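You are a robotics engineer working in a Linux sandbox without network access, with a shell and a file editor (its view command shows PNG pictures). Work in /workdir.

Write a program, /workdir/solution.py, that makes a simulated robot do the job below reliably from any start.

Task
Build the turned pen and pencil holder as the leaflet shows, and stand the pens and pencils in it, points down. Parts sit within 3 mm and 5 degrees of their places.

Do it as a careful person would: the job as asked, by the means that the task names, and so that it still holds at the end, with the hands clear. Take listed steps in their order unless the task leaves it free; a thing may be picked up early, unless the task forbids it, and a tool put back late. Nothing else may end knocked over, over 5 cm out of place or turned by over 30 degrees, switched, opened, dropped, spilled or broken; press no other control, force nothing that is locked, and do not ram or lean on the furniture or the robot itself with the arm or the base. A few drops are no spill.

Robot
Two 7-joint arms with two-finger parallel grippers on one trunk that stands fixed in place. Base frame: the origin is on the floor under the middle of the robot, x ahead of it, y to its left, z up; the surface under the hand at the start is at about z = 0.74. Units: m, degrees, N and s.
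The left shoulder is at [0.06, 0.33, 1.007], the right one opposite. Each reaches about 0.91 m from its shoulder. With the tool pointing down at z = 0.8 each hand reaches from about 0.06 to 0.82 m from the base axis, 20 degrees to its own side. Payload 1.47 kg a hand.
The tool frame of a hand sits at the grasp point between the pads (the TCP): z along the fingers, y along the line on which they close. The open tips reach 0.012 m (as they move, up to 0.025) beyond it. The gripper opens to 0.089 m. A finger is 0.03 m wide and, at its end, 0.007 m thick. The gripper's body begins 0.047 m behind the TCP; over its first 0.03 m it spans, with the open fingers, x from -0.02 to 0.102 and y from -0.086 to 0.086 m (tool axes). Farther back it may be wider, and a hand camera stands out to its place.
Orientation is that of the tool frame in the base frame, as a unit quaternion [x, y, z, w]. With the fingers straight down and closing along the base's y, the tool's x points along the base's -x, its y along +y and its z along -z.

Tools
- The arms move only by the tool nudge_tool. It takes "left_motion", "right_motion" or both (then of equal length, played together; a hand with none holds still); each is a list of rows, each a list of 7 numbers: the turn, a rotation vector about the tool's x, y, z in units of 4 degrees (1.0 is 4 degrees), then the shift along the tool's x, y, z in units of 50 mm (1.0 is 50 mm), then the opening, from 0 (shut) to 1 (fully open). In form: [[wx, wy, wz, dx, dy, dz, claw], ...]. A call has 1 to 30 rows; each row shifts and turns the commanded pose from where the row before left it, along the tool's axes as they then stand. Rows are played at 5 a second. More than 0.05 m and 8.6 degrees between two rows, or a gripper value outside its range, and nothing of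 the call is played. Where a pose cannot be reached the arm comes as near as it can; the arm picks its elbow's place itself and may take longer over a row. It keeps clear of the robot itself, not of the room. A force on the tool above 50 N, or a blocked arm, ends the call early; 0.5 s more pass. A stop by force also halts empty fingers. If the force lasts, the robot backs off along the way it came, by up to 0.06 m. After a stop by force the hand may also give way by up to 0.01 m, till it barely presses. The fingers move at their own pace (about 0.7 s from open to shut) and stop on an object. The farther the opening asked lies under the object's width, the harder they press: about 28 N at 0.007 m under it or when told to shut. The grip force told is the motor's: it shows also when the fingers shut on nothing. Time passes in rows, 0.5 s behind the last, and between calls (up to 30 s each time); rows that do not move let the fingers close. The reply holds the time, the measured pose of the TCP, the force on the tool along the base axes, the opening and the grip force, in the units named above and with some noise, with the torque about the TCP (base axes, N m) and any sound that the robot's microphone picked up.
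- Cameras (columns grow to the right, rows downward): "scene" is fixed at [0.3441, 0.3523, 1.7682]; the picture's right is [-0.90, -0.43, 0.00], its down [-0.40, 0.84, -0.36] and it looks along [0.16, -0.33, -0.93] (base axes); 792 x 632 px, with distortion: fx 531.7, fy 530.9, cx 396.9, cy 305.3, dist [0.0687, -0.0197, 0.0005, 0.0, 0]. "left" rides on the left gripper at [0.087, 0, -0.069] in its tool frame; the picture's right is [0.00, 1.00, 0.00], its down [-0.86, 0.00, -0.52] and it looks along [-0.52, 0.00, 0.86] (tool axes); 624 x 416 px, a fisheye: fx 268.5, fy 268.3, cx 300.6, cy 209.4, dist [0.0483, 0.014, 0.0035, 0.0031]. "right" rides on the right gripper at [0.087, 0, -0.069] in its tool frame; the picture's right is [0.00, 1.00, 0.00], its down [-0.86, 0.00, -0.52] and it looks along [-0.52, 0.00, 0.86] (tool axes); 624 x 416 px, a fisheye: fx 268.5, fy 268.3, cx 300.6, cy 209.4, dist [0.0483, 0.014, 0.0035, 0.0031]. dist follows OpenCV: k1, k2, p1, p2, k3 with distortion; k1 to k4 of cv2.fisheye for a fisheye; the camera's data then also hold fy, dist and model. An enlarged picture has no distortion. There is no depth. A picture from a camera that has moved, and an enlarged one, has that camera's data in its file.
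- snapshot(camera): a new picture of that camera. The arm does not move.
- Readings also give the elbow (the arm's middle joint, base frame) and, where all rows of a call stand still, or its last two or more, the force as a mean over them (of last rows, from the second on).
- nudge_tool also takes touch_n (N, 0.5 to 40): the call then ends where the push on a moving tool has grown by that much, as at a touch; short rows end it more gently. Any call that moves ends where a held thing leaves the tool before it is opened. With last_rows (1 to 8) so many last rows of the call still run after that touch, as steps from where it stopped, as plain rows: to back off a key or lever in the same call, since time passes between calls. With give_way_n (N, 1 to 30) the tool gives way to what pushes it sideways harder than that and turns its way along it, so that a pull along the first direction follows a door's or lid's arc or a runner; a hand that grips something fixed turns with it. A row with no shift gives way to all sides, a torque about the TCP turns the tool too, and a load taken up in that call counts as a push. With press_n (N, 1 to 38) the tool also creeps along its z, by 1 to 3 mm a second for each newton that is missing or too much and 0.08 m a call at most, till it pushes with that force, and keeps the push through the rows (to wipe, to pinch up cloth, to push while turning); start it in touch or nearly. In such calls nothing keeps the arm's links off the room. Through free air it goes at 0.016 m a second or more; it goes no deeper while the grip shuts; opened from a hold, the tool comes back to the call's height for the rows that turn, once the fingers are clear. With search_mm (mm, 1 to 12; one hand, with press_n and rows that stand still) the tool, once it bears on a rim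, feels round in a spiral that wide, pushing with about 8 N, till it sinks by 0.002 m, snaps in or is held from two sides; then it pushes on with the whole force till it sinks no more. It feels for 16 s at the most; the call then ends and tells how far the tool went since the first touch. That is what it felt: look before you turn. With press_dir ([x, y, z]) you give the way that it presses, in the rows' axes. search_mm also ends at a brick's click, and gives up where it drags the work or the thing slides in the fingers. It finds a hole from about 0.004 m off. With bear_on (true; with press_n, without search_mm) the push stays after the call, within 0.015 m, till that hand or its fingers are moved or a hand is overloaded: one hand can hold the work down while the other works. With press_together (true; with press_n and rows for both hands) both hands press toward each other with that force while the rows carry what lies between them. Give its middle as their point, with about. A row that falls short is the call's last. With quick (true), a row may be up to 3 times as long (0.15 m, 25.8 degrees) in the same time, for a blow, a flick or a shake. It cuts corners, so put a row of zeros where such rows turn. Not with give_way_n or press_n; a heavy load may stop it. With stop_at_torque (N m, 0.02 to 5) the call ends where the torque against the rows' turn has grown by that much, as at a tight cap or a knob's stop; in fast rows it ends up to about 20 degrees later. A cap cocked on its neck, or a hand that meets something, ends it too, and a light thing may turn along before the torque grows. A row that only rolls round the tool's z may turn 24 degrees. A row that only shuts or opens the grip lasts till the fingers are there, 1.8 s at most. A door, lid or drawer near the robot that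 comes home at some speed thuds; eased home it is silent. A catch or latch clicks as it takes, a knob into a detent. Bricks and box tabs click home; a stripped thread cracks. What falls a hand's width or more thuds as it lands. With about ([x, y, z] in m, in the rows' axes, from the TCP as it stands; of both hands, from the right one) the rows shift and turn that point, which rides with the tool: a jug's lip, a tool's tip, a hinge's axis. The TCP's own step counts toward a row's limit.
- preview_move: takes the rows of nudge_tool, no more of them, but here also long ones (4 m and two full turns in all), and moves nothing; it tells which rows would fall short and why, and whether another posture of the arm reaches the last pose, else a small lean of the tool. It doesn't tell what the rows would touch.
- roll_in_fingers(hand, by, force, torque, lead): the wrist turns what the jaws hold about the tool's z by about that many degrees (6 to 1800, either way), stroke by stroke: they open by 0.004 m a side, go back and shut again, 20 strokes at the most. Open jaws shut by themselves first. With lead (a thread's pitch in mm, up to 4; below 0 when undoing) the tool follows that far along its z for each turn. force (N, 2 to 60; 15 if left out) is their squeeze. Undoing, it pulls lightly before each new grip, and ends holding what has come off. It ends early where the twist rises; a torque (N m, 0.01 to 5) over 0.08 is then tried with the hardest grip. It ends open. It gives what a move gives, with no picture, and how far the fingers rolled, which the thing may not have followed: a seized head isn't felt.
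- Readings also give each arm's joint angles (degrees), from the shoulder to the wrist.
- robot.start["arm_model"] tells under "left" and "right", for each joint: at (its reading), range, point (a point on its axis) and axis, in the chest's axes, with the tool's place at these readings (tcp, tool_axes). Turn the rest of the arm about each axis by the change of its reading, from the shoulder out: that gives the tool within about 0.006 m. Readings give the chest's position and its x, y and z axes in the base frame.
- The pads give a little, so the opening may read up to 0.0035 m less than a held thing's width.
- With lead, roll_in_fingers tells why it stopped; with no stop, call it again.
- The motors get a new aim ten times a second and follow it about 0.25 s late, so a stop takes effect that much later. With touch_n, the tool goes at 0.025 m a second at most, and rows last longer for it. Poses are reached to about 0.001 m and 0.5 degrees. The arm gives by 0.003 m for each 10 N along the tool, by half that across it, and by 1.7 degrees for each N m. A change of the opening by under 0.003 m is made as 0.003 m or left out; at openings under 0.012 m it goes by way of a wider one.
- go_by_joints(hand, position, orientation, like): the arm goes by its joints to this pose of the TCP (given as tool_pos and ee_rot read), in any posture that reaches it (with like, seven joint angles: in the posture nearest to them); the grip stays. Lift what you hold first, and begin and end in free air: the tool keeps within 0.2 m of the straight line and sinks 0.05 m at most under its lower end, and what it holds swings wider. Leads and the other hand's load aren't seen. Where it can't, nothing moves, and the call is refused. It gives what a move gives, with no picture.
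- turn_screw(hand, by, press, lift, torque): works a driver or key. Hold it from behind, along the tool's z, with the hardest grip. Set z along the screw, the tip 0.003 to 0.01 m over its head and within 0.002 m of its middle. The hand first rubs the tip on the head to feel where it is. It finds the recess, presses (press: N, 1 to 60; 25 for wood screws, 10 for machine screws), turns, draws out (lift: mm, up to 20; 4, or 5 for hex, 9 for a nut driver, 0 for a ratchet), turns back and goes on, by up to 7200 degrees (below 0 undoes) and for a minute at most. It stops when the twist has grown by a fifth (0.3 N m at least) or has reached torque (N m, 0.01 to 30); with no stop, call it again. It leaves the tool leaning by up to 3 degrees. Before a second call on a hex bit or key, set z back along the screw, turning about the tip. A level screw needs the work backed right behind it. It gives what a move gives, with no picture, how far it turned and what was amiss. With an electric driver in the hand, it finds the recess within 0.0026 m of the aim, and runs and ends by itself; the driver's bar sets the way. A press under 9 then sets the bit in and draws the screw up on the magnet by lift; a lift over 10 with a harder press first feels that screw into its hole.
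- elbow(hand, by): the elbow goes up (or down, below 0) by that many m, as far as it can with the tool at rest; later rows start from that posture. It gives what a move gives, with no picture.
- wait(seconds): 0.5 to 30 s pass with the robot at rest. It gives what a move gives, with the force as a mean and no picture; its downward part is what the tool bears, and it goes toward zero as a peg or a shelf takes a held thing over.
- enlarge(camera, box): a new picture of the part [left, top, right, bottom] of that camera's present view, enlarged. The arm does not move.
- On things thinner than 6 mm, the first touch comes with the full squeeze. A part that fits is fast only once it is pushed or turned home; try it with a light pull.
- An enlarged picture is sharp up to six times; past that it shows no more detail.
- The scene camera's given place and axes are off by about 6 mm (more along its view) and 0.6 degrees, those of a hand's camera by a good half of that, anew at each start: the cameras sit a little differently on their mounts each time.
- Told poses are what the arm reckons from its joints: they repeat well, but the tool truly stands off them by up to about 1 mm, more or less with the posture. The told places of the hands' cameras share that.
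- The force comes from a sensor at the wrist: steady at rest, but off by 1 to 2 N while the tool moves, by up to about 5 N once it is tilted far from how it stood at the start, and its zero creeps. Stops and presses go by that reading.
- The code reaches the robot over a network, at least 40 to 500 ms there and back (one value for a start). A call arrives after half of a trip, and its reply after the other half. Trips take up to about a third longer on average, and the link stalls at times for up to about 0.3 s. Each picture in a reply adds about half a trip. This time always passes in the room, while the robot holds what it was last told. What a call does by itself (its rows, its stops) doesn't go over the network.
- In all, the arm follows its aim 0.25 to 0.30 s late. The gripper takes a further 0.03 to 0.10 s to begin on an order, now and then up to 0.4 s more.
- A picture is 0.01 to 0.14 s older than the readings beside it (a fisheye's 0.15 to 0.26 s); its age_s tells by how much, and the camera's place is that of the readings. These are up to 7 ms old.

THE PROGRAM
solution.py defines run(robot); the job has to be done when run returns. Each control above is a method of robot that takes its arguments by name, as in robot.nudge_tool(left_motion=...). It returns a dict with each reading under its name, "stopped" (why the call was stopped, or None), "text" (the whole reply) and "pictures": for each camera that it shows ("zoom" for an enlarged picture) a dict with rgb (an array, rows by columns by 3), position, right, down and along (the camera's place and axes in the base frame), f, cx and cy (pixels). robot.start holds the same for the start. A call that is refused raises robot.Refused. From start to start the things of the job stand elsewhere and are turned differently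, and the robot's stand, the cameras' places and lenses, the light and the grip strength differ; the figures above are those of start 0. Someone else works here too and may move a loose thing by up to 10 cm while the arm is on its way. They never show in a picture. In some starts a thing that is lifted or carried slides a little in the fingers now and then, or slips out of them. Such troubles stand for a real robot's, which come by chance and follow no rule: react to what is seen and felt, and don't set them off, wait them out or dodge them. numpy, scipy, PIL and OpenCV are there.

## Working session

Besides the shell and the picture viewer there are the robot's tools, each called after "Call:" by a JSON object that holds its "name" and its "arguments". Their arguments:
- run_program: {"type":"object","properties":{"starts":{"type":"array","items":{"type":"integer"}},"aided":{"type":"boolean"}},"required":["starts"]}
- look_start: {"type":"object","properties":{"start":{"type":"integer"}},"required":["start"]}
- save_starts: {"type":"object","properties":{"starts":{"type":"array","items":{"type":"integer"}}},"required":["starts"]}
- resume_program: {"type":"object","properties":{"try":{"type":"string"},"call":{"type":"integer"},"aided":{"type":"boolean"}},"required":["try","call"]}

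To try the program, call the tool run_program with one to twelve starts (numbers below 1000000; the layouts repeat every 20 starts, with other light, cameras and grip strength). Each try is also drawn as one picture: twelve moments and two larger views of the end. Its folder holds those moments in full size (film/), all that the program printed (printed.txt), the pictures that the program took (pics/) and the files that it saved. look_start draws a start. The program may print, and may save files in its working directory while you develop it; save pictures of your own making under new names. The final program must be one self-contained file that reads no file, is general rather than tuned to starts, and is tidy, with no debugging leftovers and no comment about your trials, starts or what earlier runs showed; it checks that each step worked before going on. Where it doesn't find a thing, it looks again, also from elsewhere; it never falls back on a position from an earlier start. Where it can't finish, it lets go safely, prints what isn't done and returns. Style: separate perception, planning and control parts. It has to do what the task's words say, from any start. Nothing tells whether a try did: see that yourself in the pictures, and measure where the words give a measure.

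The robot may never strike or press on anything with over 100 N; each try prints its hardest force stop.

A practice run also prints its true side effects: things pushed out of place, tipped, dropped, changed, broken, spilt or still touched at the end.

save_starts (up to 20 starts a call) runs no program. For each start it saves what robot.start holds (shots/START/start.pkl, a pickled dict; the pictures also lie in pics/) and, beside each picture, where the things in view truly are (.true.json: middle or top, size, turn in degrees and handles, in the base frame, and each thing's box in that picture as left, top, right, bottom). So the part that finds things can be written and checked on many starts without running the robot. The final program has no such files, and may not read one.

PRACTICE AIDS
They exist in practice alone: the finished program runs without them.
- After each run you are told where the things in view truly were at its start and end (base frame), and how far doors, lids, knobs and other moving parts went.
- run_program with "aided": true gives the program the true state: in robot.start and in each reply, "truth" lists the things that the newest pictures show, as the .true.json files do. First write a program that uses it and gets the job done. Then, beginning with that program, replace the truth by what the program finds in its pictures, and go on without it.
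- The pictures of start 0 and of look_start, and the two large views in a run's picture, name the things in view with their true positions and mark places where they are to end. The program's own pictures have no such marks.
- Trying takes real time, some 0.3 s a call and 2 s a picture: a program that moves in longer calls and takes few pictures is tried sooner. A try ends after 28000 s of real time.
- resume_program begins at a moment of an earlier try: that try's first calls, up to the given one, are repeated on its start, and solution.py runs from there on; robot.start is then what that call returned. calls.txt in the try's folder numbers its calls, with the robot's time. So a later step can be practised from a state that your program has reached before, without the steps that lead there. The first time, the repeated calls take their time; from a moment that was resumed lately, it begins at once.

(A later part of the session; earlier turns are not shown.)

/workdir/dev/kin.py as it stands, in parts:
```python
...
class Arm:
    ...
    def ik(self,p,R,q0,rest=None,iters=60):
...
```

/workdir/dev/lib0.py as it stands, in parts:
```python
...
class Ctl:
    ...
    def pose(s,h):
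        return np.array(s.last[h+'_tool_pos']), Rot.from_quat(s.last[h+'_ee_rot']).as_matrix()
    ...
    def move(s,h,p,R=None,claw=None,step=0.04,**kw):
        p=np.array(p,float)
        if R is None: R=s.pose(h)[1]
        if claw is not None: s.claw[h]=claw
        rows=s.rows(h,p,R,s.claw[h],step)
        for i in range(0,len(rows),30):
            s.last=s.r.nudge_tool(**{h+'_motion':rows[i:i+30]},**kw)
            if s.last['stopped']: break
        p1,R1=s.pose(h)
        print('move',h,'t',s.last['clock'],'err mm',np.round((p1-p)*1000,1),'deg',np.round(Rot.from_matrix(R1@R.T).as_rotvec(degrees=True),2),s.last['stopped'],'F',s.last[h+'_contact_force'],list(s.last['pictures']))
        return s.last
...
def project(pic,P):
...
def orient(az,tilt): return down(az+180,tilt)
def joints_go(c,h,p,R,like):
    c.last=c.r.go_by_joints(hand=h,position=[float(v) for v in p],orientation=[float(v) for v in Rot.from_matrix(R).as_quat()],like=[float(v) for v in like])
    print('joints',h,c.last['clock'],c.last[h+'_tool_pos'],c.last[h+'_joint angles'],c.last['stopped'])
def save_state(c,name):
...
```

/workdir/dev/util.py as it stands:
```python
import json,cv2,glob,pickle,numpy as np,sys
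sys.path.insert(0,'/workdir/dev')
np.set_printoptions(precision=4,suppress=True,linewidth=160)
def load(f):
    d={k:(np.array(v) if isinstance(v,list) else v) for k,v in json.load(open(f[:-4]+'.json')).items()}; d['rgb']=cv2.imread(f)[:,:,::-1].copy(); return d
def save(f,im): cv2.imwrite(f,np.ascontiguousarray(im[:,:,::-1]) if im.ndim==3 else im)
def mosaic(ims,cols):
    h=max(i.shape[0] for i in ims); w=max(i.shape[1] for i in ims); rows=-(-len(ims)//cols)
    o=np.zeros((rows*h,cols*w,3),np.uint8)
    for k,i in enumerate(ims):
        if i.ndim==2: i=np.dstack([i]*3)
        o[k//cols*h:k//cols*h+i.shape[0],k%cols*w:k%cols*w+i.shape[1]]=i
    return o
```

```bash
cd /workdir; grep -v "^\[" runs/006_start0/printed.txt | cut -c1-125 | sed -n '1,40p;95,150p'
```

```text
joints left 3.2 [0.3998, 0.5005, 1.0499] [-22.7, -33.5, -7.6, 139.3, 6.8, 56.7, -32.5] None
joints right 6.2 [0.4003, -0.5002, 1.0499] [-22.3, -33.5, -8.0, 139.3, 6.7, 56.7, -32.6] None
move right t 9.9 err mm [ 0.7 -1.3 -1. ] deg [-0.24  0.19 -0.49] None F [0.0, 0.0, -0.2] []
===== cup foot
move left t 13.3 err mm [-0.6  1.5  0.4] deg [0.25 0.04 0.1 ] None F [0.4, -0.1, 0.0] []
move left t 15.0 err mm [ 0.2 -1.2 -0. ] deg [-0.1  -0.03  0.03] None F [-0.1, -0.2, 0.2] []
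move left t 16.7 err mm [ 0.7 -0.5 -0.2] deg [-0.12 -0.03  0.14] None F [-0.1, 0.1, 0.3] []
move left t 21.1 err mm [-0.2 -0.  -0.1] deg [-0.14 -0.05 -0.34] None F [0.3, 0.1, 0.2] []
move left t 22.6 err mm [0.1 0.3 0.2] deg [0.39 0.27 0.13] None F [-0.2, 0.1, 0.1] []
grip 0.0708 0.1 [-0.1, 0.1, 0.2]
move left t 25.4 err mm [-1.5 -0.1 -0.3] deg [-0.1  -0.03  0.03] None F [0.1, 0.0, 0.2] []
move left t 27.1 err mm [-0.2  0.5  0.1] deg [-0.11 -0.14  0.03] None F [0.1, 0.0, 0.1] []
move left t 30.2 err mm [-0.4  0.6 -0.6] deg [ 0.21 -0.31 -0.22] None F [-0.1, 0.7, 0.3] []
move left t 32.0 err mm [-0.4 -1.4  0.6] deg [-0.05  0.05  0.32] None F [0.0, -0.1, 0.5] []
move left t 32.9 err mm [ 0.   0.7 -0.1] deg [-0.07  0.03 -0.17] None F [-0.2, -0.2, 0.2] []
move left t 35.8 err mm [ 0.3 -0.2  0.1] deg [-0.06 -0.   -0.3 ] None F [-0.2, -0.3, 0.5] []
move left t 36.7 err mm [ 0.2  0.2 -0. ] deg [-0.05  0.05  0.32] None F [-0.1, 0.0, 0.5] []
move left t 39.3 err mm [-1.1  0.7 -0. ] deg [-0.07  0.03 -0.17] None F [0.0, 0.0, 0.5] []

at [-1.1  0.9 -5.9] [0.0, -0.2, 0.3]
move left t 41.4 err mm [ 0.   0.  -0.1] deg [-0.07  0.03 -0.17] None F [0.1, 0.2, 0.4] []
move left t 42.7 err mm [ 0.5 -0.7 -0.6] deg [ 0.27 -0.04  0.39] None F [-0.3, -0.2, 0.5] []
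move left t 45.9 err mm [-0.5  0.2 -0.6] deg [ 0.01  0.35 -0.19] None F [0.2, 0.4, 0.1] []
===== walnut band
move left t 48.4 err mm [ 0.3 -0.4  1.2] deg [-0.14 -0.18  0.09] None F [0.3, -0.1, 0.4] []
move left t 50.3 err mm [-0.2  0.5 -0.6] deg [-0.02 -0.07  0.11] None F [0.2, 0.2, 0.3] []
move left t 51.3 err mm [-0.1  0.9 -0.2] deg [-0.05 -0.18  0.22] None F [0.2, 0.3, 0.2] []
move left t 55.6 err mm [ 0.7 -0.4  1. ] deg [-0.04 -0.18 -0.36] None F [0.4, 0.1, 0.3] []
move left t 57.1 err mm [-0.7  0.4  1.1] deg [0.31 0.04 0.19] None F [0.0, -0.2, 2.7] []
grip 0.0795 28.2 [0.4, 0.0, 3.1]
move left t 59.9 err mm [ 0.3  0.  -2.3] deg [-0.02  0.51  0.11] None F [0.3, 0.3, 0.4] []
move left t 61.6 err mm [-1.4 -0.2 -0.7] deg [-0.11  0.18 -0.02] None F [0.3, 0.3, 0.4] []
move left t 65.8 err mm [-1.4  0.9 -0.8] deg [ 0.13 -0.28 -0.35] None F [0.0, 0.3, -0.2] []
move left t 67.3 err mm [-0.5 -0.7  0.5] deg [-0.15 -0.18 -0.05] None F [-0.3, -0.5, 0.7] []
move left t 68.4 err mm [-0.1  0.1  0.4] deg [0.16 0.22 0.11] None F [0.3, 0.1, 0.6] []
move left t 71.2 err mm [ 0.4 -0.2  0.1] deg [-0.28 -0.03  0.14] None F [0.3, 0.3, 0.2] []
move left t 72.2 err mm [-0.  -0.2 -0.3] deg [-0.14  0.05  0.16] None F [-0.1, -0.1, 0.1] []
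move left t 74.7 err mm [ 0.5 -0.1 -0.3] deg [ 0.1  -0.39 -0.34] None F [0.1, 0.1, 0.2] []

at [ 0.5 -0.  -6.3] [0.3, 0.2, 0.2]
move left t 178.6 err mm [-0.9 -0.2  0.1] deg [-0.04 -0.1   0.08] None F [0.2, -0.1, 0.0] []
move left t 179.5 err mm [ 0.9  0.4 -0.9] deg [-0.04  0.02  0.18] None F [0.2, 0.1, 0.0] []
move left t 182.1 err mm [-0.7 -0.5  0.1] deg [-0.16  0.02 -0.33] None F [0.4, 0.0, -0.2] []

at [-0.7 -0.3 -5.8] [0.2, 0.0, -0.4]
move left t 184.8 err mm [ 0.  -0.1  0. ] deg [-0.15 -0.07  0.06] None F [0.2, -0.1, 0.3] []
move left t 186.1 err mm [ 0.  -0.1  0.6] deg [0.32 0.06 0.28] None F [0.1, 0.0, 0.3] []
move left t 188.9 err mm [ 0.4 -0.2  0.8] deg [-0.01  0.24 -0.18] None F [0.2, 0.0, 0.0] []
move left t 192.5 err mm [-0.3  0.4 -1.4] deg [ 0.07 -0.26  0.  ] None F [0.2, -0.1, 0.2] []
move right t 194.9 err mm [-0.8 -0.2  0.5] deg [ 0.04 -0.24  0.02] None F [0.4, -0.1, -0.6] []
move left t 198.0 err mm [-1.2  0.4  0.9] deg [-0.13  0.27 -0.08] None F [-0.2, -0.4, 0.6] []
===== drilled top
move right t 199.6 err mm [ 0.6  0.4 -0.7] deg [0.04 0.38 0.28] None F [0.2, 0.5, -0.2] []
move right t 201.1 err mm [ 0.3 -0.6  0.5] deg [ 0.29 -0.13  0.03] None F [0.3, 0.6, -0.3] []
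move right t 202.8 err mm [-0.2  0.2 -0.6] deg [-0.25 -0.35  0.05] None F [-0.1, 0.5, -0.3] []
move right t 207.2 err mm [ 0.   0.9 -0. ] deg [-0.14  0.08 -0.15] None F [0.0, 0.5, -0.2] []
move right t 208.7 err mm [ 0.4 -0.4  0.7] deg [ 0.34  0.16 -0.18] None F [0.2, 0.5, 1.4] []
grip 0.0148 22.8 [0.4, 0.7, 1.8]
move right t 211.4 err mm [-1.2 -0.9 -0.5] deg [-0.2  -0.06 -0.17] None F [0.2, 0.6, -0.8] []
move right t 213.0 err mm [0.2 1.  0.6] deg [-0.16 -0.09  0.35] None F [0.0, 0.5, -0.4] []
move right t 216.4 err mm [-36.8 -98.1  -0.1] deg [ 0.21  0.18 18.03] None F [0.4, 0.5, -0.6] []
move right t 217.3 err mm [-37.2 -97.1  65.3] deg [ 0.21  0.29 18.03] None F [0.5, 0.5, -0.7] []
move right t 218.3 err mm [-36.4 -97.   64.9] deg [ 0.42 -0.16 17.48] None F [0.3, 0.5, -0.6] []
move right t 221.2 err mm [-36.4 -97.   81.9] deg [ 0.42 -0.28 17.48] None F [0.2, 0.5, -0.7] []
move right t 222.1 err mm [-35.5 -96.2  81.6] deg [ 0.39 -0.26 17.  ] None F [0.2, 0.5, -0.7] []
move right t 227.5 err mm [-28.5 -94.7  91.3] deg [ 1.59 -0.89 13.47] None F [0.3, 0.8, -0.8] []

at [-28.5 -94.7  85.4] [0.1, 0.5, -0.8]
move right t 230.2 err mm [ 0.3 -0.9  0.8] deg [ 1.81 -1.44 12.21] None F [0.3, 0.5, -0.3] []
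move right t 231.2 err mm [  0.   -2.3 -58.2] deg [ 1.78 -1.44 11.74] None F [0.1, 0.6, -0.3] []
move right t 233.8 err mm [ -0.1  -2.2 -57. ] deg [ 1.78 -1.44 11.74] None F [0.2, 0.7, -0.4] []
===== paper clip dish
move right t 235.2 err mm [-156.2   69.4   -6.5] deg [1.04 3.66 1.36] None F [0.1, 0.6, -0.5] []
move right t 236.6 err mm [-90.6  38.8  97.4] deg [0.85 2.03 0.22] None F [0.7, 0.2, -0.5] []
move right t 237.5 err mm [-83.4  34.4  89.9] deg [0.86 1.91 0.22] None F [0.4, 0.6, -0.4] []
move right t 240.8 err mm [-72.7  29.  122.6] deg [ 1.2   1.47 -0.07] None F [0.3, 0.6, -0.5] []
move right t 242.3 err mm [-66.3  25.  110.7] deg [ 1.09  1.46 -0.09] None F [0.3, 0.6, -0.4] []
grip 0.0467 0.2 [0.3, 0.7, -0.5]
move right t 244.5 err mm [-64.   23.6  38.6] deg [ 1.08  1.57 -0.09] None F [0.3, 0.9, -0.4] []
move right t 245.4 err mm [ -63.4   22.  -112.9] deg [ 1.1   1.35 -0.09] None F [0.2, 0.7, -0.4] []
move right t 248.8 err mm [-0.1  0.8 -0.9] deg [ 0.03 -0.19 -0.31] None F [0.3, 0.6, -0.6] []
move right t 250.0 err mm [ 0.4  0.3 -0.1] deg [-0.12  0.1   0.16] None F [0.4, 1.0, -0.3] []
move right t 250.9 err mm [ 0.2 -0.2  0.3] deg [-0.12  0.1   0.16] None F [0.0, 0.7, -0.6] []
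move right t 253.8 err mm [0.8 0.6 6.3] deg [ 0.76 -0.31 -0.26] None F [-0.7, -0.6, 10.0] []
move right t 255.3 err mm [1.2 1.4 5.7] deg [ 0.45 -0.26  0.02] None F [-1.5, 1.7, 19.7] []
move right t 256.7 err mm [ 0.9  0.9 25.5] deg [-0.15  0.09  0.27] stopped in row 3 (right hand): the force on the tool chang

at [ 0.7  1.  19.3] [-0.5, 1.3, 0.7]
move right t 259.5 err mm [-0.1 -0.2 -1.3] deg [-0.05  0.14 -0.19] None F [0.1, 0.9, -0.4] []
move right t 260.8 err mm [ 0.1 -0.1  1.1] deg [ 0.12 -0.2  -0.16] None F [0.1, 0.6, -0.6] []
move right t 264.0 err mm [ 0.1 -1.4 -4. ] deg [ 0.03 -0.19 -0.31] None F [0.3, 0.5, -0.7] []
===== turned pen
move right t 265.9 err mm [ 0.6  1.7 -0.2] deg [0.46 0.04 0.57] None F [-0.2, 0.9, -0.5] []
move right t 267.1 err mm [-0.2 -0.9 -0.4] deg [-0.22  0.04 -0.05] None F [-0.3, 1.0, -0.1] []
move right t 268.1 err mm [ 0.2  0.2 -0.4] deg [-0.22  0.04 -0.05] None F [0.1, 0.6, -0.3] []
move right t 272.4 err mm [0.4 0.1 0.4] deg [-0.22  0.04 -0.05] None F [0.0, 0.5, -0.4] []
```

View /workdir/runs/006_start0/film.png

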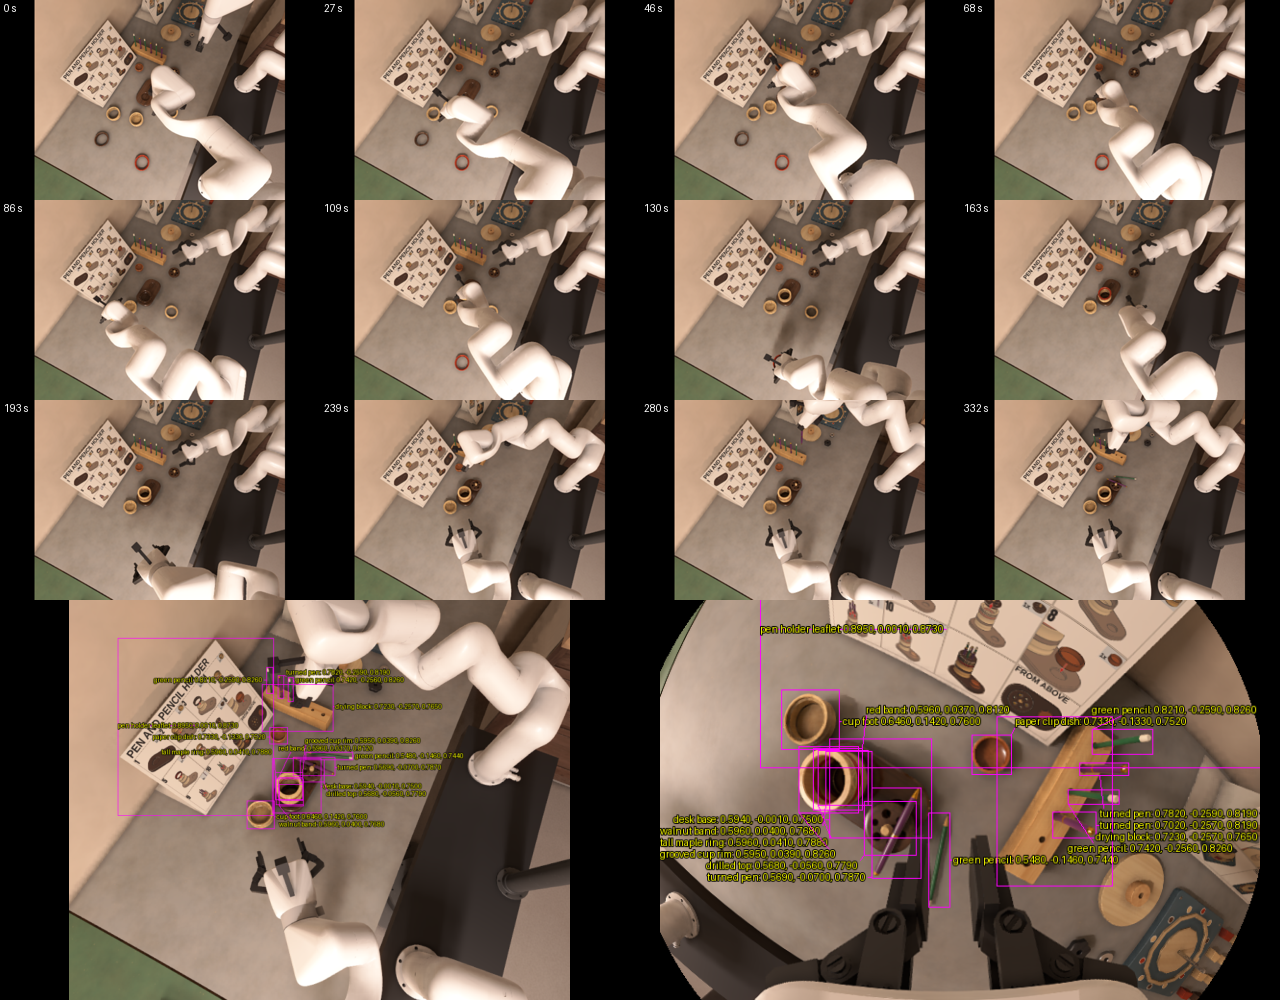

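```bash
cd /workdir && cat > dev/t4.py <<'E'
from util import *
L=pickle.load(open('runs/006_start0/log.pkl','rb'))
for i,l in enumerate(L):
    h=l['hand']; s=l['state']
    if 'side' in l['tag']: continue
    name=l['tag'].rsplit(' ',1)[0]
    print(i,l['tag'],h[0],s[h+'_tool_pos'],s[h+'_joint angles'],s[h+'_elbow'][2],s[h+'_grip_width'],[(t['centre'],t['tilt']) for t in l['truth'] if t['name']==name][:1])
print([t for t in L[-1]['truth'] if 'leaf' in t['name'] or 'block' in t['name']])
print(L[28]['state']['text'])
f=lambda l: cv2.resize(l['pic']['rgb'],None,fx=0.62,fy=0.62,interpolation=cv2.INTER_AREA)
save('dev/a.png',mosaic([f(l) for l in L[5:20]],5))
save('dev/b.png',mosaic([f(l) for l in L[20:30]+L[35:45]],5))
E
python3 dev/t4.py
```

```text
0 cup foot pre l [0.5758, 0.1916, 0.8345] [-2.1, 14.0, 14.8, 135.3, -18.2, 6.5, 14.3] 1.2789 0.0887 [([0.646, 0.142, 0.76], 0)]
1 cup foot held l [0.575, 0.1921, 1.0001] [-8.3, -5.4, 22.8, 126.4, 4.0, 33.5, -2.8] 1.3032 0.0708 [([0.646, 0.142, 0.76], 0)]
2 cup foot hover l [0.5961, 0.0376, 0.8287] [7.0, 27.1, 20.2, 117.3, -26.9, 13.5, 17.9] 1.2449 0.0708 [([0.646, 0.142, 0.76], 0)]
4 cup foot done l [0.5954, 0.0373, 0.8522] [6.1, 24.1, 22.0, 117.2, -24.5, 16.6, 16.8] 1.2549 0.0887 [([0.646, 0.142, 0.76], 0)]
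5 walnut band pre l [0.7039, 0.3799, 0.8159] [-16.1, 32.5, 11.3, 109.6, -11.9, 13.6, 3.2] 1.226 0.0887 [([0.702, 0.379, 0.748], 0)]
6 walnut band held l [0.7033, 0.3792, 1.0002] [-19.4, 16.5, 16.2, 100.4, -4.0, 38.8, -2.3] 1.2741 0.0795 [([0.7, 0.379, 0.981], 0)]
7 walnut band hover l [0.5976, 0.0361, 0.8464] [5.2, 25.5, 22.9, 116.4, -25.9, 16.7, 17.4] 1.251 0.0795 [([0.595, 0.038, 0.827], 0)]
9 walnut band done l [0.598, 0.036, 0.8695] [3.1, 23.0, 25.5, 116.3, -22.9, 18.9, 14.5] 1.2578 0.0887 [([0.596, 0.04, 0.768], 0)]
10 tall maple ring pre l [0.7172, 0.2208, 0.8283] [-5.7, 34.9, 15.7, 103.6, -22.4, 18.6, 15.0] 1.218 0.0887 [([0.717, 0.221, 0.757], 0)]
11 tall maple ring held l [0.7169, 0.2211, 0.9997] [-10.2, 21.4, 22.9, 94.6, -11.9, 41.0, 6.8] 1.262 0.0795 [([0.718, 0.221, 0.979], 0)]
12 tall maple ring hover l [0.596, 0.0372, 0.8699] [2.4, 22.7, 26.1, 116.8, -24.4, 18.9, 15.8] 1.259 0.0795 [([0.597, 0.037, 0.849], 0)]
14 tall maple ring done l [0.5951, 0.0369, 0.8929] [0.9, 20.1, 28.2, 116.4, -21.2, 21.7, 13.3] 1.2659 0.0887 [([0.596, 0.041, 0.788], 0)]
15 red band pre l [0.4354, 0.389, 0.8164] [23.9, -6.6, -23.7, 162.7, 51.5, -3.1, -51.9] 1.304 0.0887 [([0.433, 0.389, 0.748], 0)]
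16 red band held l [0.4359, 0.3884, 1.0] [-17.7, -36.7, 6.6, 152.2, 13.7, 40.7, -20.0] 1.273 0.08 [([0.434, 0.388, 0.981], 0)]
17 red band hover l [0.5979, 0.0356, 0.8872] [2.3, 21.1, 26.7, 115.9, -20.2, 21.0, 12.5] 1.2641 0.08 [([0.596, 0.037, 0.868], 0)]
19 red band done l [0.5976, 0.0355, 0.9122] [1.4, 18.5, 28.2, 114.9, -17.3, 24.6, 10.7] 1.27 0.0887 [([0.596, 0.037, 0.812], 6)]
20 grooved cup rim pre l [0.4063, 0.0561, 0.8168] [-12.4, 5.9, 41.7, 150.2, -54.5, 1.2, 47.4] 1.2942 0.0887 [([0.406, 0.056, 0.751], 0)]
21 grooved cup rim held l [0.4064, 0.0559, 0.9998] [5.2, -26.9, 31.8, 142.4, 21.5, 37.3, -12.1] 1.2881 0.08 [([0.406, 0.056, 0.983], 0)]
22 grooved cup rim hover l [0.5965, 0.0371, 0.8999] [0.9, 19.5, 28.4, 115.7, -19.8, 23.0, 12.6] 1.268 0.08 [([0.596, 0.037, 0.883], 0)]
24 grooved cup rim done l [0.5952, 0.0366, 0.9238] [0.0, 17.1, 29.9, 114.7, -16.9, 26.4, 10.6] 1.2741 0.0887 [([0.595, 0.039, 0.826], 6)]
25 drilled top pre r [0.5042, -0.2025, 0.8398] [133.6, -54.0, -95.0, 118.7, 111.2, -51.5, -154.2] 1.1748 0.0397 [([0.504, -0.203, 0.76], 0)]
26 drilled top held r [0.505, -0.2019, 1.0002] [133.4, -51.3, -79.3, 100.5, 124.8, -72.4, -165.5] 1.198 0.0148 [([0.505, -0.203, 0.969], 1)]
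27 drilled top hover r [0.5601, -0.0601, 0.9994] [175.3, -62.4, -86.7, 70.1, 99.9, -88.6, -130.0] 1.1461 0.0148 [([0.559, -0.06, 0.968], 0)]
29 drilled top done r [0.568, -0.0601, 0.9916] [175.1, -62.5, -87.9, 71.2, 98.5, -87.0, -123.4] 1.1439 0.0397 [([0.567, -0.056, 0.779], 0)]
30 paper clip dish pre r [0.647, -0.0991, 0.9149] [175.7, -70.8, -93.5, 60.2, 92.5, -79.5, -133.1] 1.0998 0.0748 [([0.733, -0.133, 0.752], 0)]
31 paper clip dish held r [0.667, -0.1116, 0.887] [175.6, -75.0, -92.4, 57.2, 88.5, -77.9, -135.6] 1.081 0.0467 [([0.733, -0.133, 0.752], 0)]
32 paper clip dish hover r [0.5887, -0.0556, 0.8207] [168.7, -76.2, -95.4, 90.0, 81.9, -72.1, -118.3] 1.072 0.0467 [([0.733, -0.133, 0.752], 0)]
34 paper clip dish done r [0.5895, -0.054, 0.8702] [169.4, -72.4, -92.3, 86.6, 86.4, -75.0, -121.2] 1.094 0.0748 [([0.733, -0.133, 0.752], 0)]
35 turned pen pre r [0.6216, -0.2563, 0.95] [145.8, -62.3, -88.7, 88.5, 96.8, -77.9, -123.0] 1.1441 0.0304 [([0.623, -0.256, 0.819], 1)]
36 turned pen held r [0.6216, -0.2565, 1.0706] [155.1, -53.8, -88.1, 64.2, 105.2, -87.9, -137.5] 1.181 0.0107 [([0.624, -0.257, 0.989], 1)]
37 turned pen hover r [0.6054, -0.1161, 1.0684] [175.7, -57.0, -88.7, 52.9, 101.5, -90.0, -144.3] 1.1681 0.0107 [([0.608, -0.116, 0.987], 0)]
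39 turned pen done r [0.6022, -0.0673, 1.0175] [175.8, -61.1, -89.0, 59.4, 103.0, -83.1, -151.8] 1.149 0.0296 [([0.569, -0.07, 0.787], 90)]
40 green pencil pre r [0.6615, -0.2554, 0.971] [155.9, -60.4, -96.2, 68.6, 101.9, -77.6, -134.8] 1.1469 0.0197 [([0.661, -0.255, 0.826], 1)]
41 green pencil held r [0.6583, -0.2559, 1.0729] [176.3, -59.4, -91.6, 27.2, 95.3, -93.1, -155.9] 1.155 0.0075 [([0.659, -0.256, 0.978], 1)]
42 green pencil hover r [0.6431, -0.1838, 1.0713] [175.5, -59.3, -87.9, 40.6, 96.3, -91.7, -149.9] 1.1579 0.0075 [([0.645, -0.183, 0.976], 2)]
44 green pencil done r [0.6323, -0.1201, 1.0354] [176.1, -62.7, -86.5, 45.8, 101.6, -87.0, -164.7] 1.1439 0.0197 [([0.548, -0.146, 0.744], 90)]
[{'name': 'drying block', 'centre': [0.723, -0.257, 0.765], 'size': [0.056, 0.25, 0.05], 'yaw': -91.0, 'tilt': 0, 'foot_top_z': [0.74, 0.79]}, {'name': 'pen holder leaflet', 'centre': [0.895, 0.001, 0.873], 'size': [0.42, 0.193, 0.265], 'yaw': -91.0, 'tilt': 0, 'foot_top_z': [0.74, 1.005]}]
clock: 219.5
left_tool_pos: [0.4988, 0.2404, 0.9607]
left_ee_rot: [0.734, -0.303, 0.56, 0.234]
left_contact_force: [-0.1, 0.0, 0.6]
left_mean force: [-0.09, -0.2, 0.53]
left_wrist_torque: [0.06, 0.06, 0.02]
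left_grip_width: 0.0887
left_grasp_force: 0.0
left_joint angles: [81.7, -83.1, -74.7, 158.6, 59.4, -21.3, -130.1]
left_elbow: [0.0679, 0.6229, 1.0559]
right_tool_pos: [0.5601, -0.0601, 0.9994]
right_ee_rot: [0.973, 0.149, 0.174, -0.03]
right_contact_force: [0.2, 0.4, -0.6]
right_mean force: [0.14, 0.42, -0.69]
right_wrist_torque: [-0.05, 0.01, -0.01]
right_grip_width: 0.0148
right_grasp_force: 23.1
right_joint angles: [175.3, -62.4, -86.7, 70.1, 99.9, -88.6, -130.0]
right_elbow: [0.322, -0.299, 1.1461]
chest position: [0.0, 0.0, 1.007]
chest axes: [[1.0, 0.0, 0.0], [0.0, 1.0, 0.0], [0.0, 0.0, 1.0]]
```

View /workdir/dev/a.png

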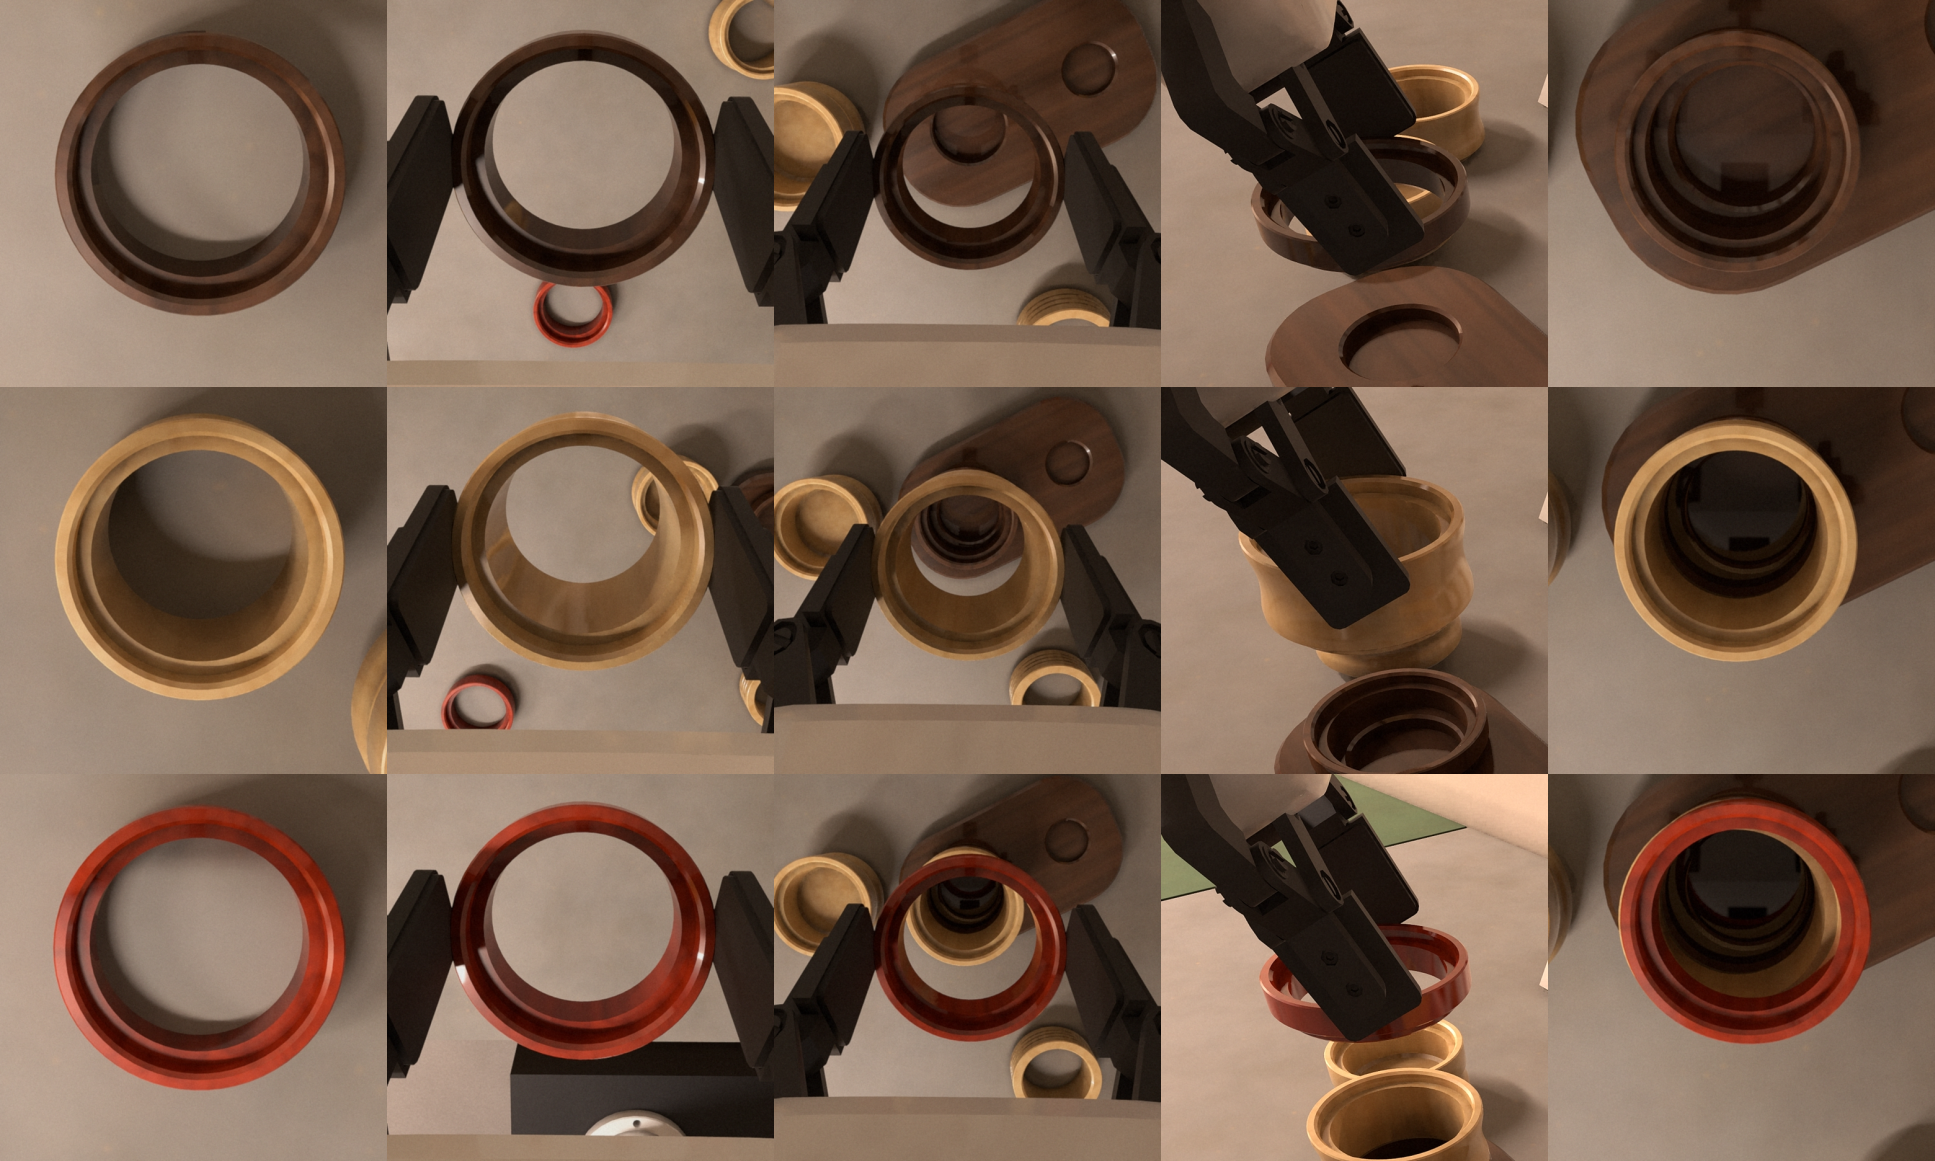

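View /workdir/dev/b.png

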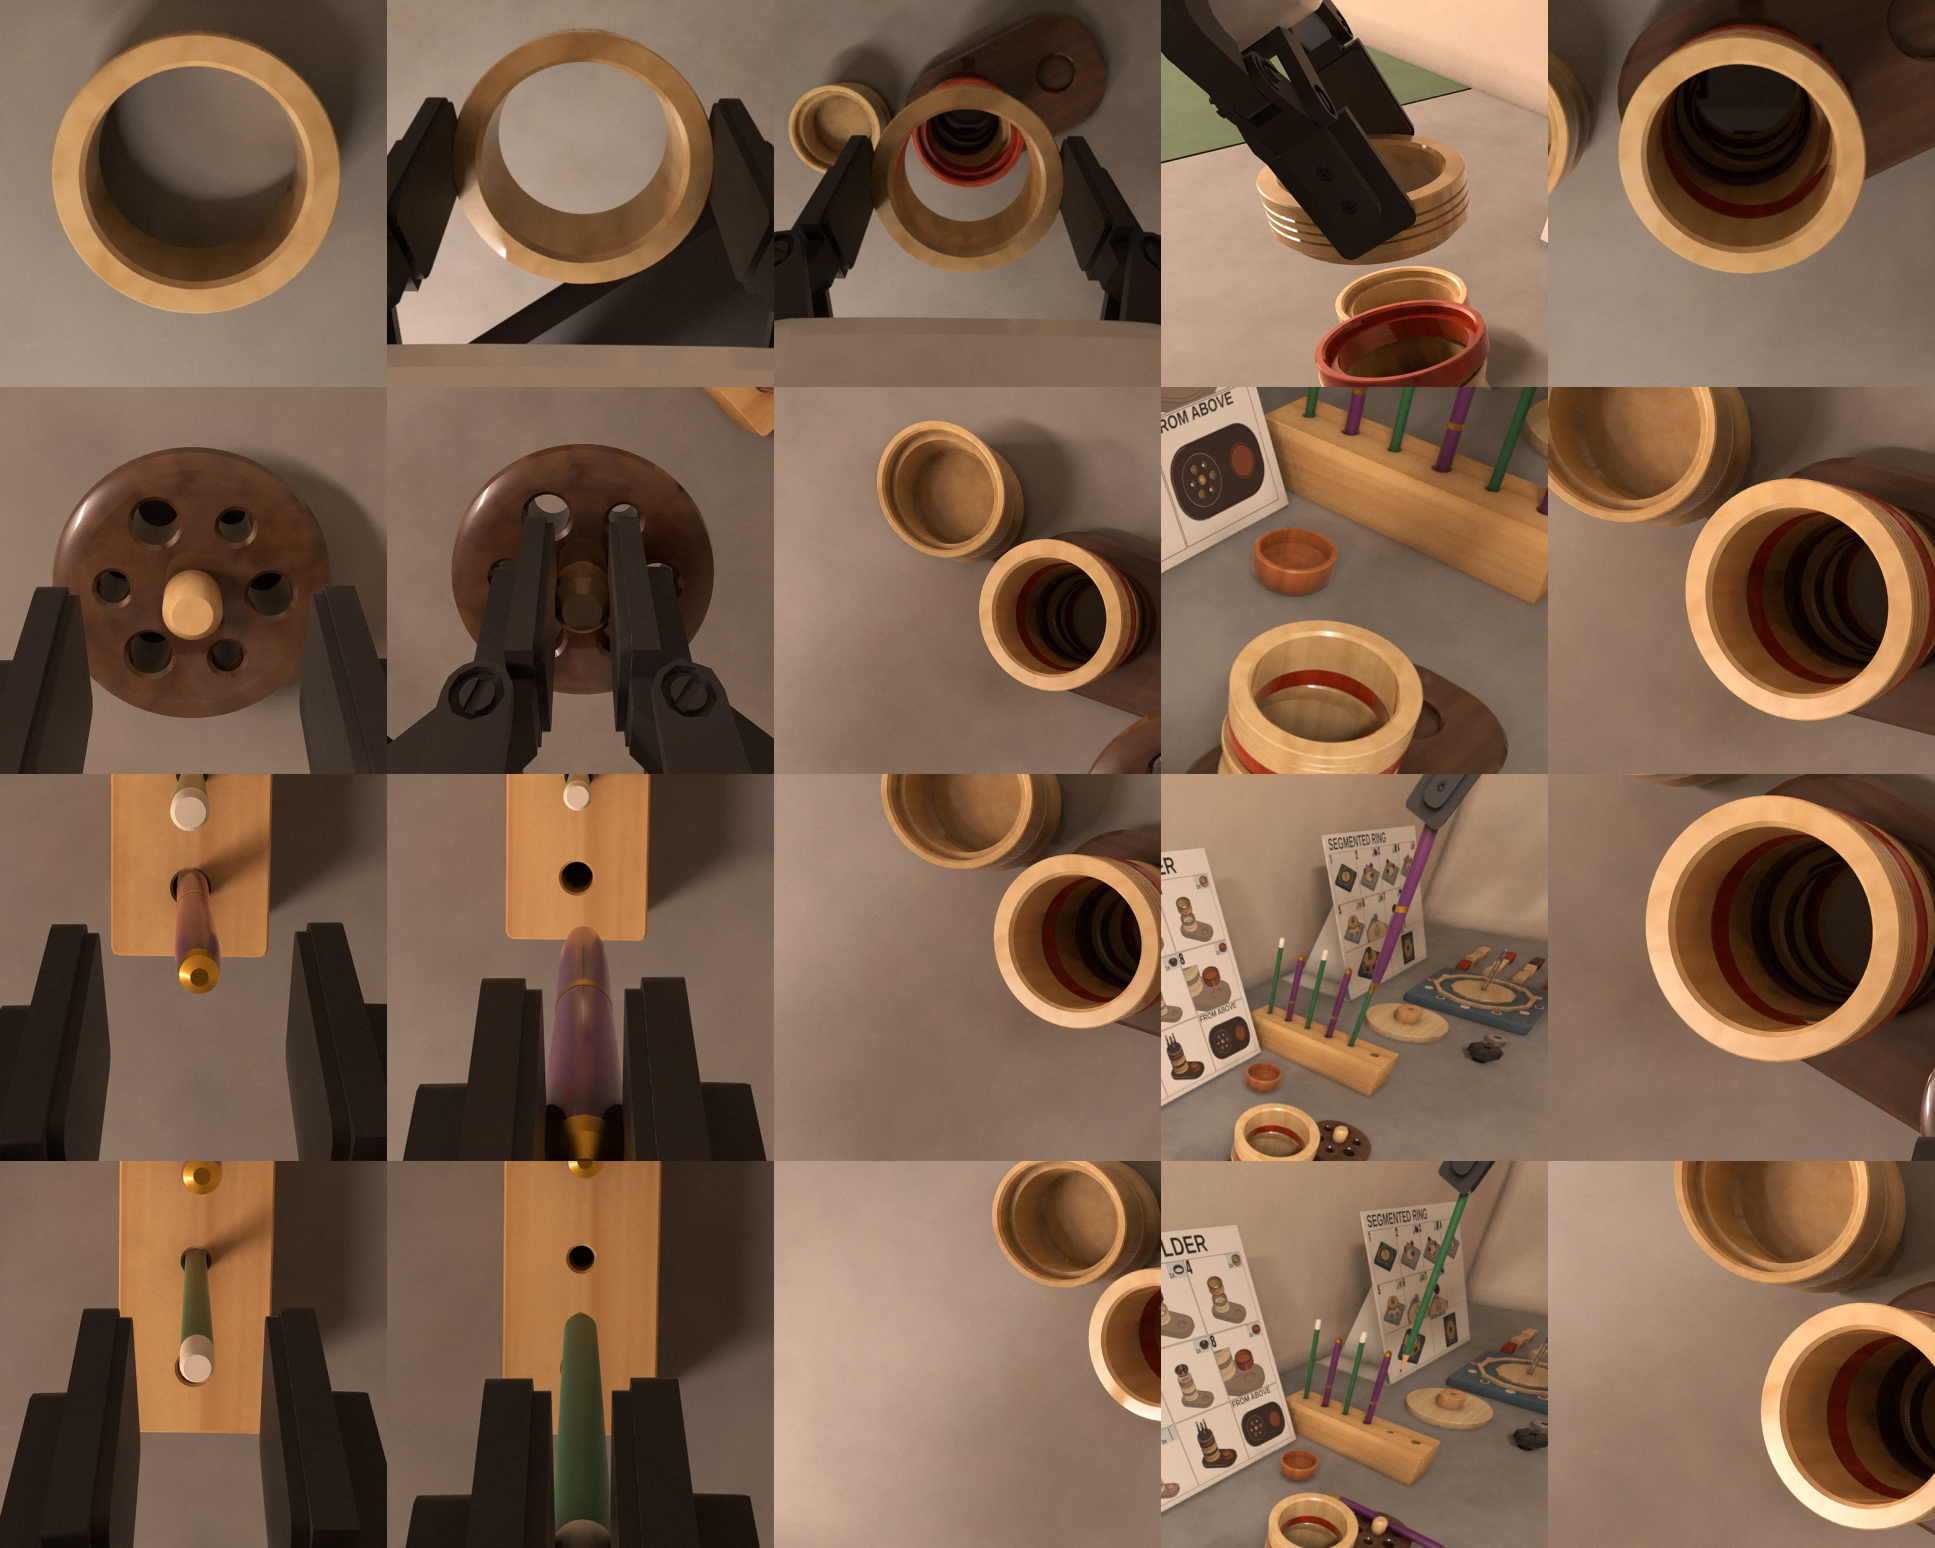

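```bash
cd /workdir
cat dev/lib0.py dev/kin.py > solution.py; cat >> solution.py <<'E'
import pickle
LOG=[]
def rec(c,h,tag,r):
    LOG.append(dict(tag=tag,hand=h,pic=list(r['pictures'].values())[0],state={k:v for k,v in c.last.items() if k not in('pictures','truth','text')},truth=r.get('truth')))
def zoom(c,h,P,rad,tag):
    p,R=c.pose(h); pic=dict(c.r.start['pictures'][h]); m=c.mount[h]
    pic['position']=p+R@m[0]; pic['right'],pic['down'],pic['along']=(R@m[1]).T
    u=project(pic,P)[0]; s=pic['f']*rad/np.linalg.norm(P-pic['position'])
    box=[int(u[0]-s),int(u[1]-s),int(u[0]+s),int(u[1]+s)]
    H,W=pic['rgb'].shape[:2]
    box=[max(0,box[0]),max(0,box[1]),min(W,box[2]),min(H,box[3])]
    rec(c,h,tag,c.r.enlarge(camera=h,box=box))
def run(robot):
    c=Ctl(robot); c.mount={}
    for h in ['left','right']:
        p,R=c.pose(h); pic=robot.start['pictures'][h]
        c.mount[h]=(R.T@(pic['position']-p),R.T@np.array([pic['right'],pic['down'],pic['along']]).T)
    T={t['name']:np.array(t['centre']) for t in robot.start['truth']}
    arms={h:Arm(robot.start,h) for h in ['left','right']}
    nat=[0,0,0,120,0,40,0]
    joints_go(c,'left',[0.48,0.40,1.10],orient(0,30),nat)
    joints_go(c,'right',[0.48,-0.35,1.10],orient(0,30),nat)
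    c.last=robot.wait(seconds=0.5)
    rec(c,'scene','scene',robot.snapshot(camera='scene'))
    for h,s in [('left',1),('right',-1)]:
        rec(c,h,'survey',robot.snapshot(camera=h))
        home=c.pose(h)[0]
        c.move(h,[0.48,0.12 if s>0 else -0.07,1.10],orient(-20*s,30)); c.last=robot.wait(seconds=0.5)
        rec(c,h,'survey',robot.snapshot(camera=h))
        for claw,rad in [(0.25,0.035),(0.6,0.05),(1,0.07)]:
            c.move(h,*c.pose(h),claw=claw); c.last=robot.wait(seconds=0.7)
            p,R=c.pose(h); zoom(c,h,p+R[:,2]*0.002,rad,'fingers')
        names=['cup foot','walnut band','tall maple ring','red band','grooved cup rim','desk base'] if s>0 else ['drilled top','paper clip dish','desk base']
        sh=np.array([0.06,0.33*s,0]); names=[n for n in names if np.hypot(*(T[n]-sh)[:2])<0.72]
        n=names[int(T['cup foot'][0]*1000)%len(names)]; P=T[n]
        rad_az=np.degrees(np.arctan2(*(P-sh)[1::-1]))
        pens=np.array([t['centre'] for t in robot.start['truth'] if 'pen' in t['name'][-6:]])
        zl=0.86 if np.linalg.norm((pens-P)[:,:2],axis=1).min()>0.17 else 0.95
        for daz,tilt,dz,back in [(0,20,0,0),(40,15,0,0.02),(-40,15,0,0.02),(0,38,0,0.13),(0,20,0.12,0.0)]:
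            R=orient(rad_az+daz,tilt); a=np.radians(rad_az+daz); p=np.array([P[0]-back*np.cos(a),P[1]-back*np.sin(a),zl+dz if back<0.1 else max(zl,0.93)])
            q,e=arms[h].ik(p[None],R[None],np.radians(nat))
            if e[0]>1e-3 or q[0,3]<0.7 or q[0,3]>2.9: continue
            if daz==0 and back==0 and dz==0: c.move(h,[p[0],p[1],0.98],R)
            c.move(h,p,R); c.last=robot.wait(seconds=0.5)
            zoom(c,h,P,0.12 if n=='desk base' else 0.055,n)
        p,R=c.pose(h); c.move(h,[p[0],p[1],max(p[2],0.98)],R); c.move(h,home,orient(0,30))
    try:
        r=robot.preview_move(right_motion=[[0,0,0,0,0,2,1],[0,0,0,9,0,0,1]]); print(r)
        r=robot.preview_move(right_motion=[[0,0,0,0,0,2,1]]); print({k:v for k,v in r.items() if k!='truth'})
    except Exception as e: print(e)
    for l in LOG:
        l['pic']=dict(l['pic']); import cv2; l['pic']['rgb']=cv2.imencode('.png',l['pic']['rgb'])[1]
    pickle.dump(dict(log=LOG,start=robot.start),open('log.pkl','wb'))
E
sed -i "s/^        print('move',h/        if s.last['stopped'] or np.linalg.norm(p1-p)>0.003: print('move',h/; s/^    print('joints'/    0 and print('joints'/" solution.py; df -h /workdir | tail -1
```

```text
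/dev/vda        252G  1.6G   80G   2% /
```

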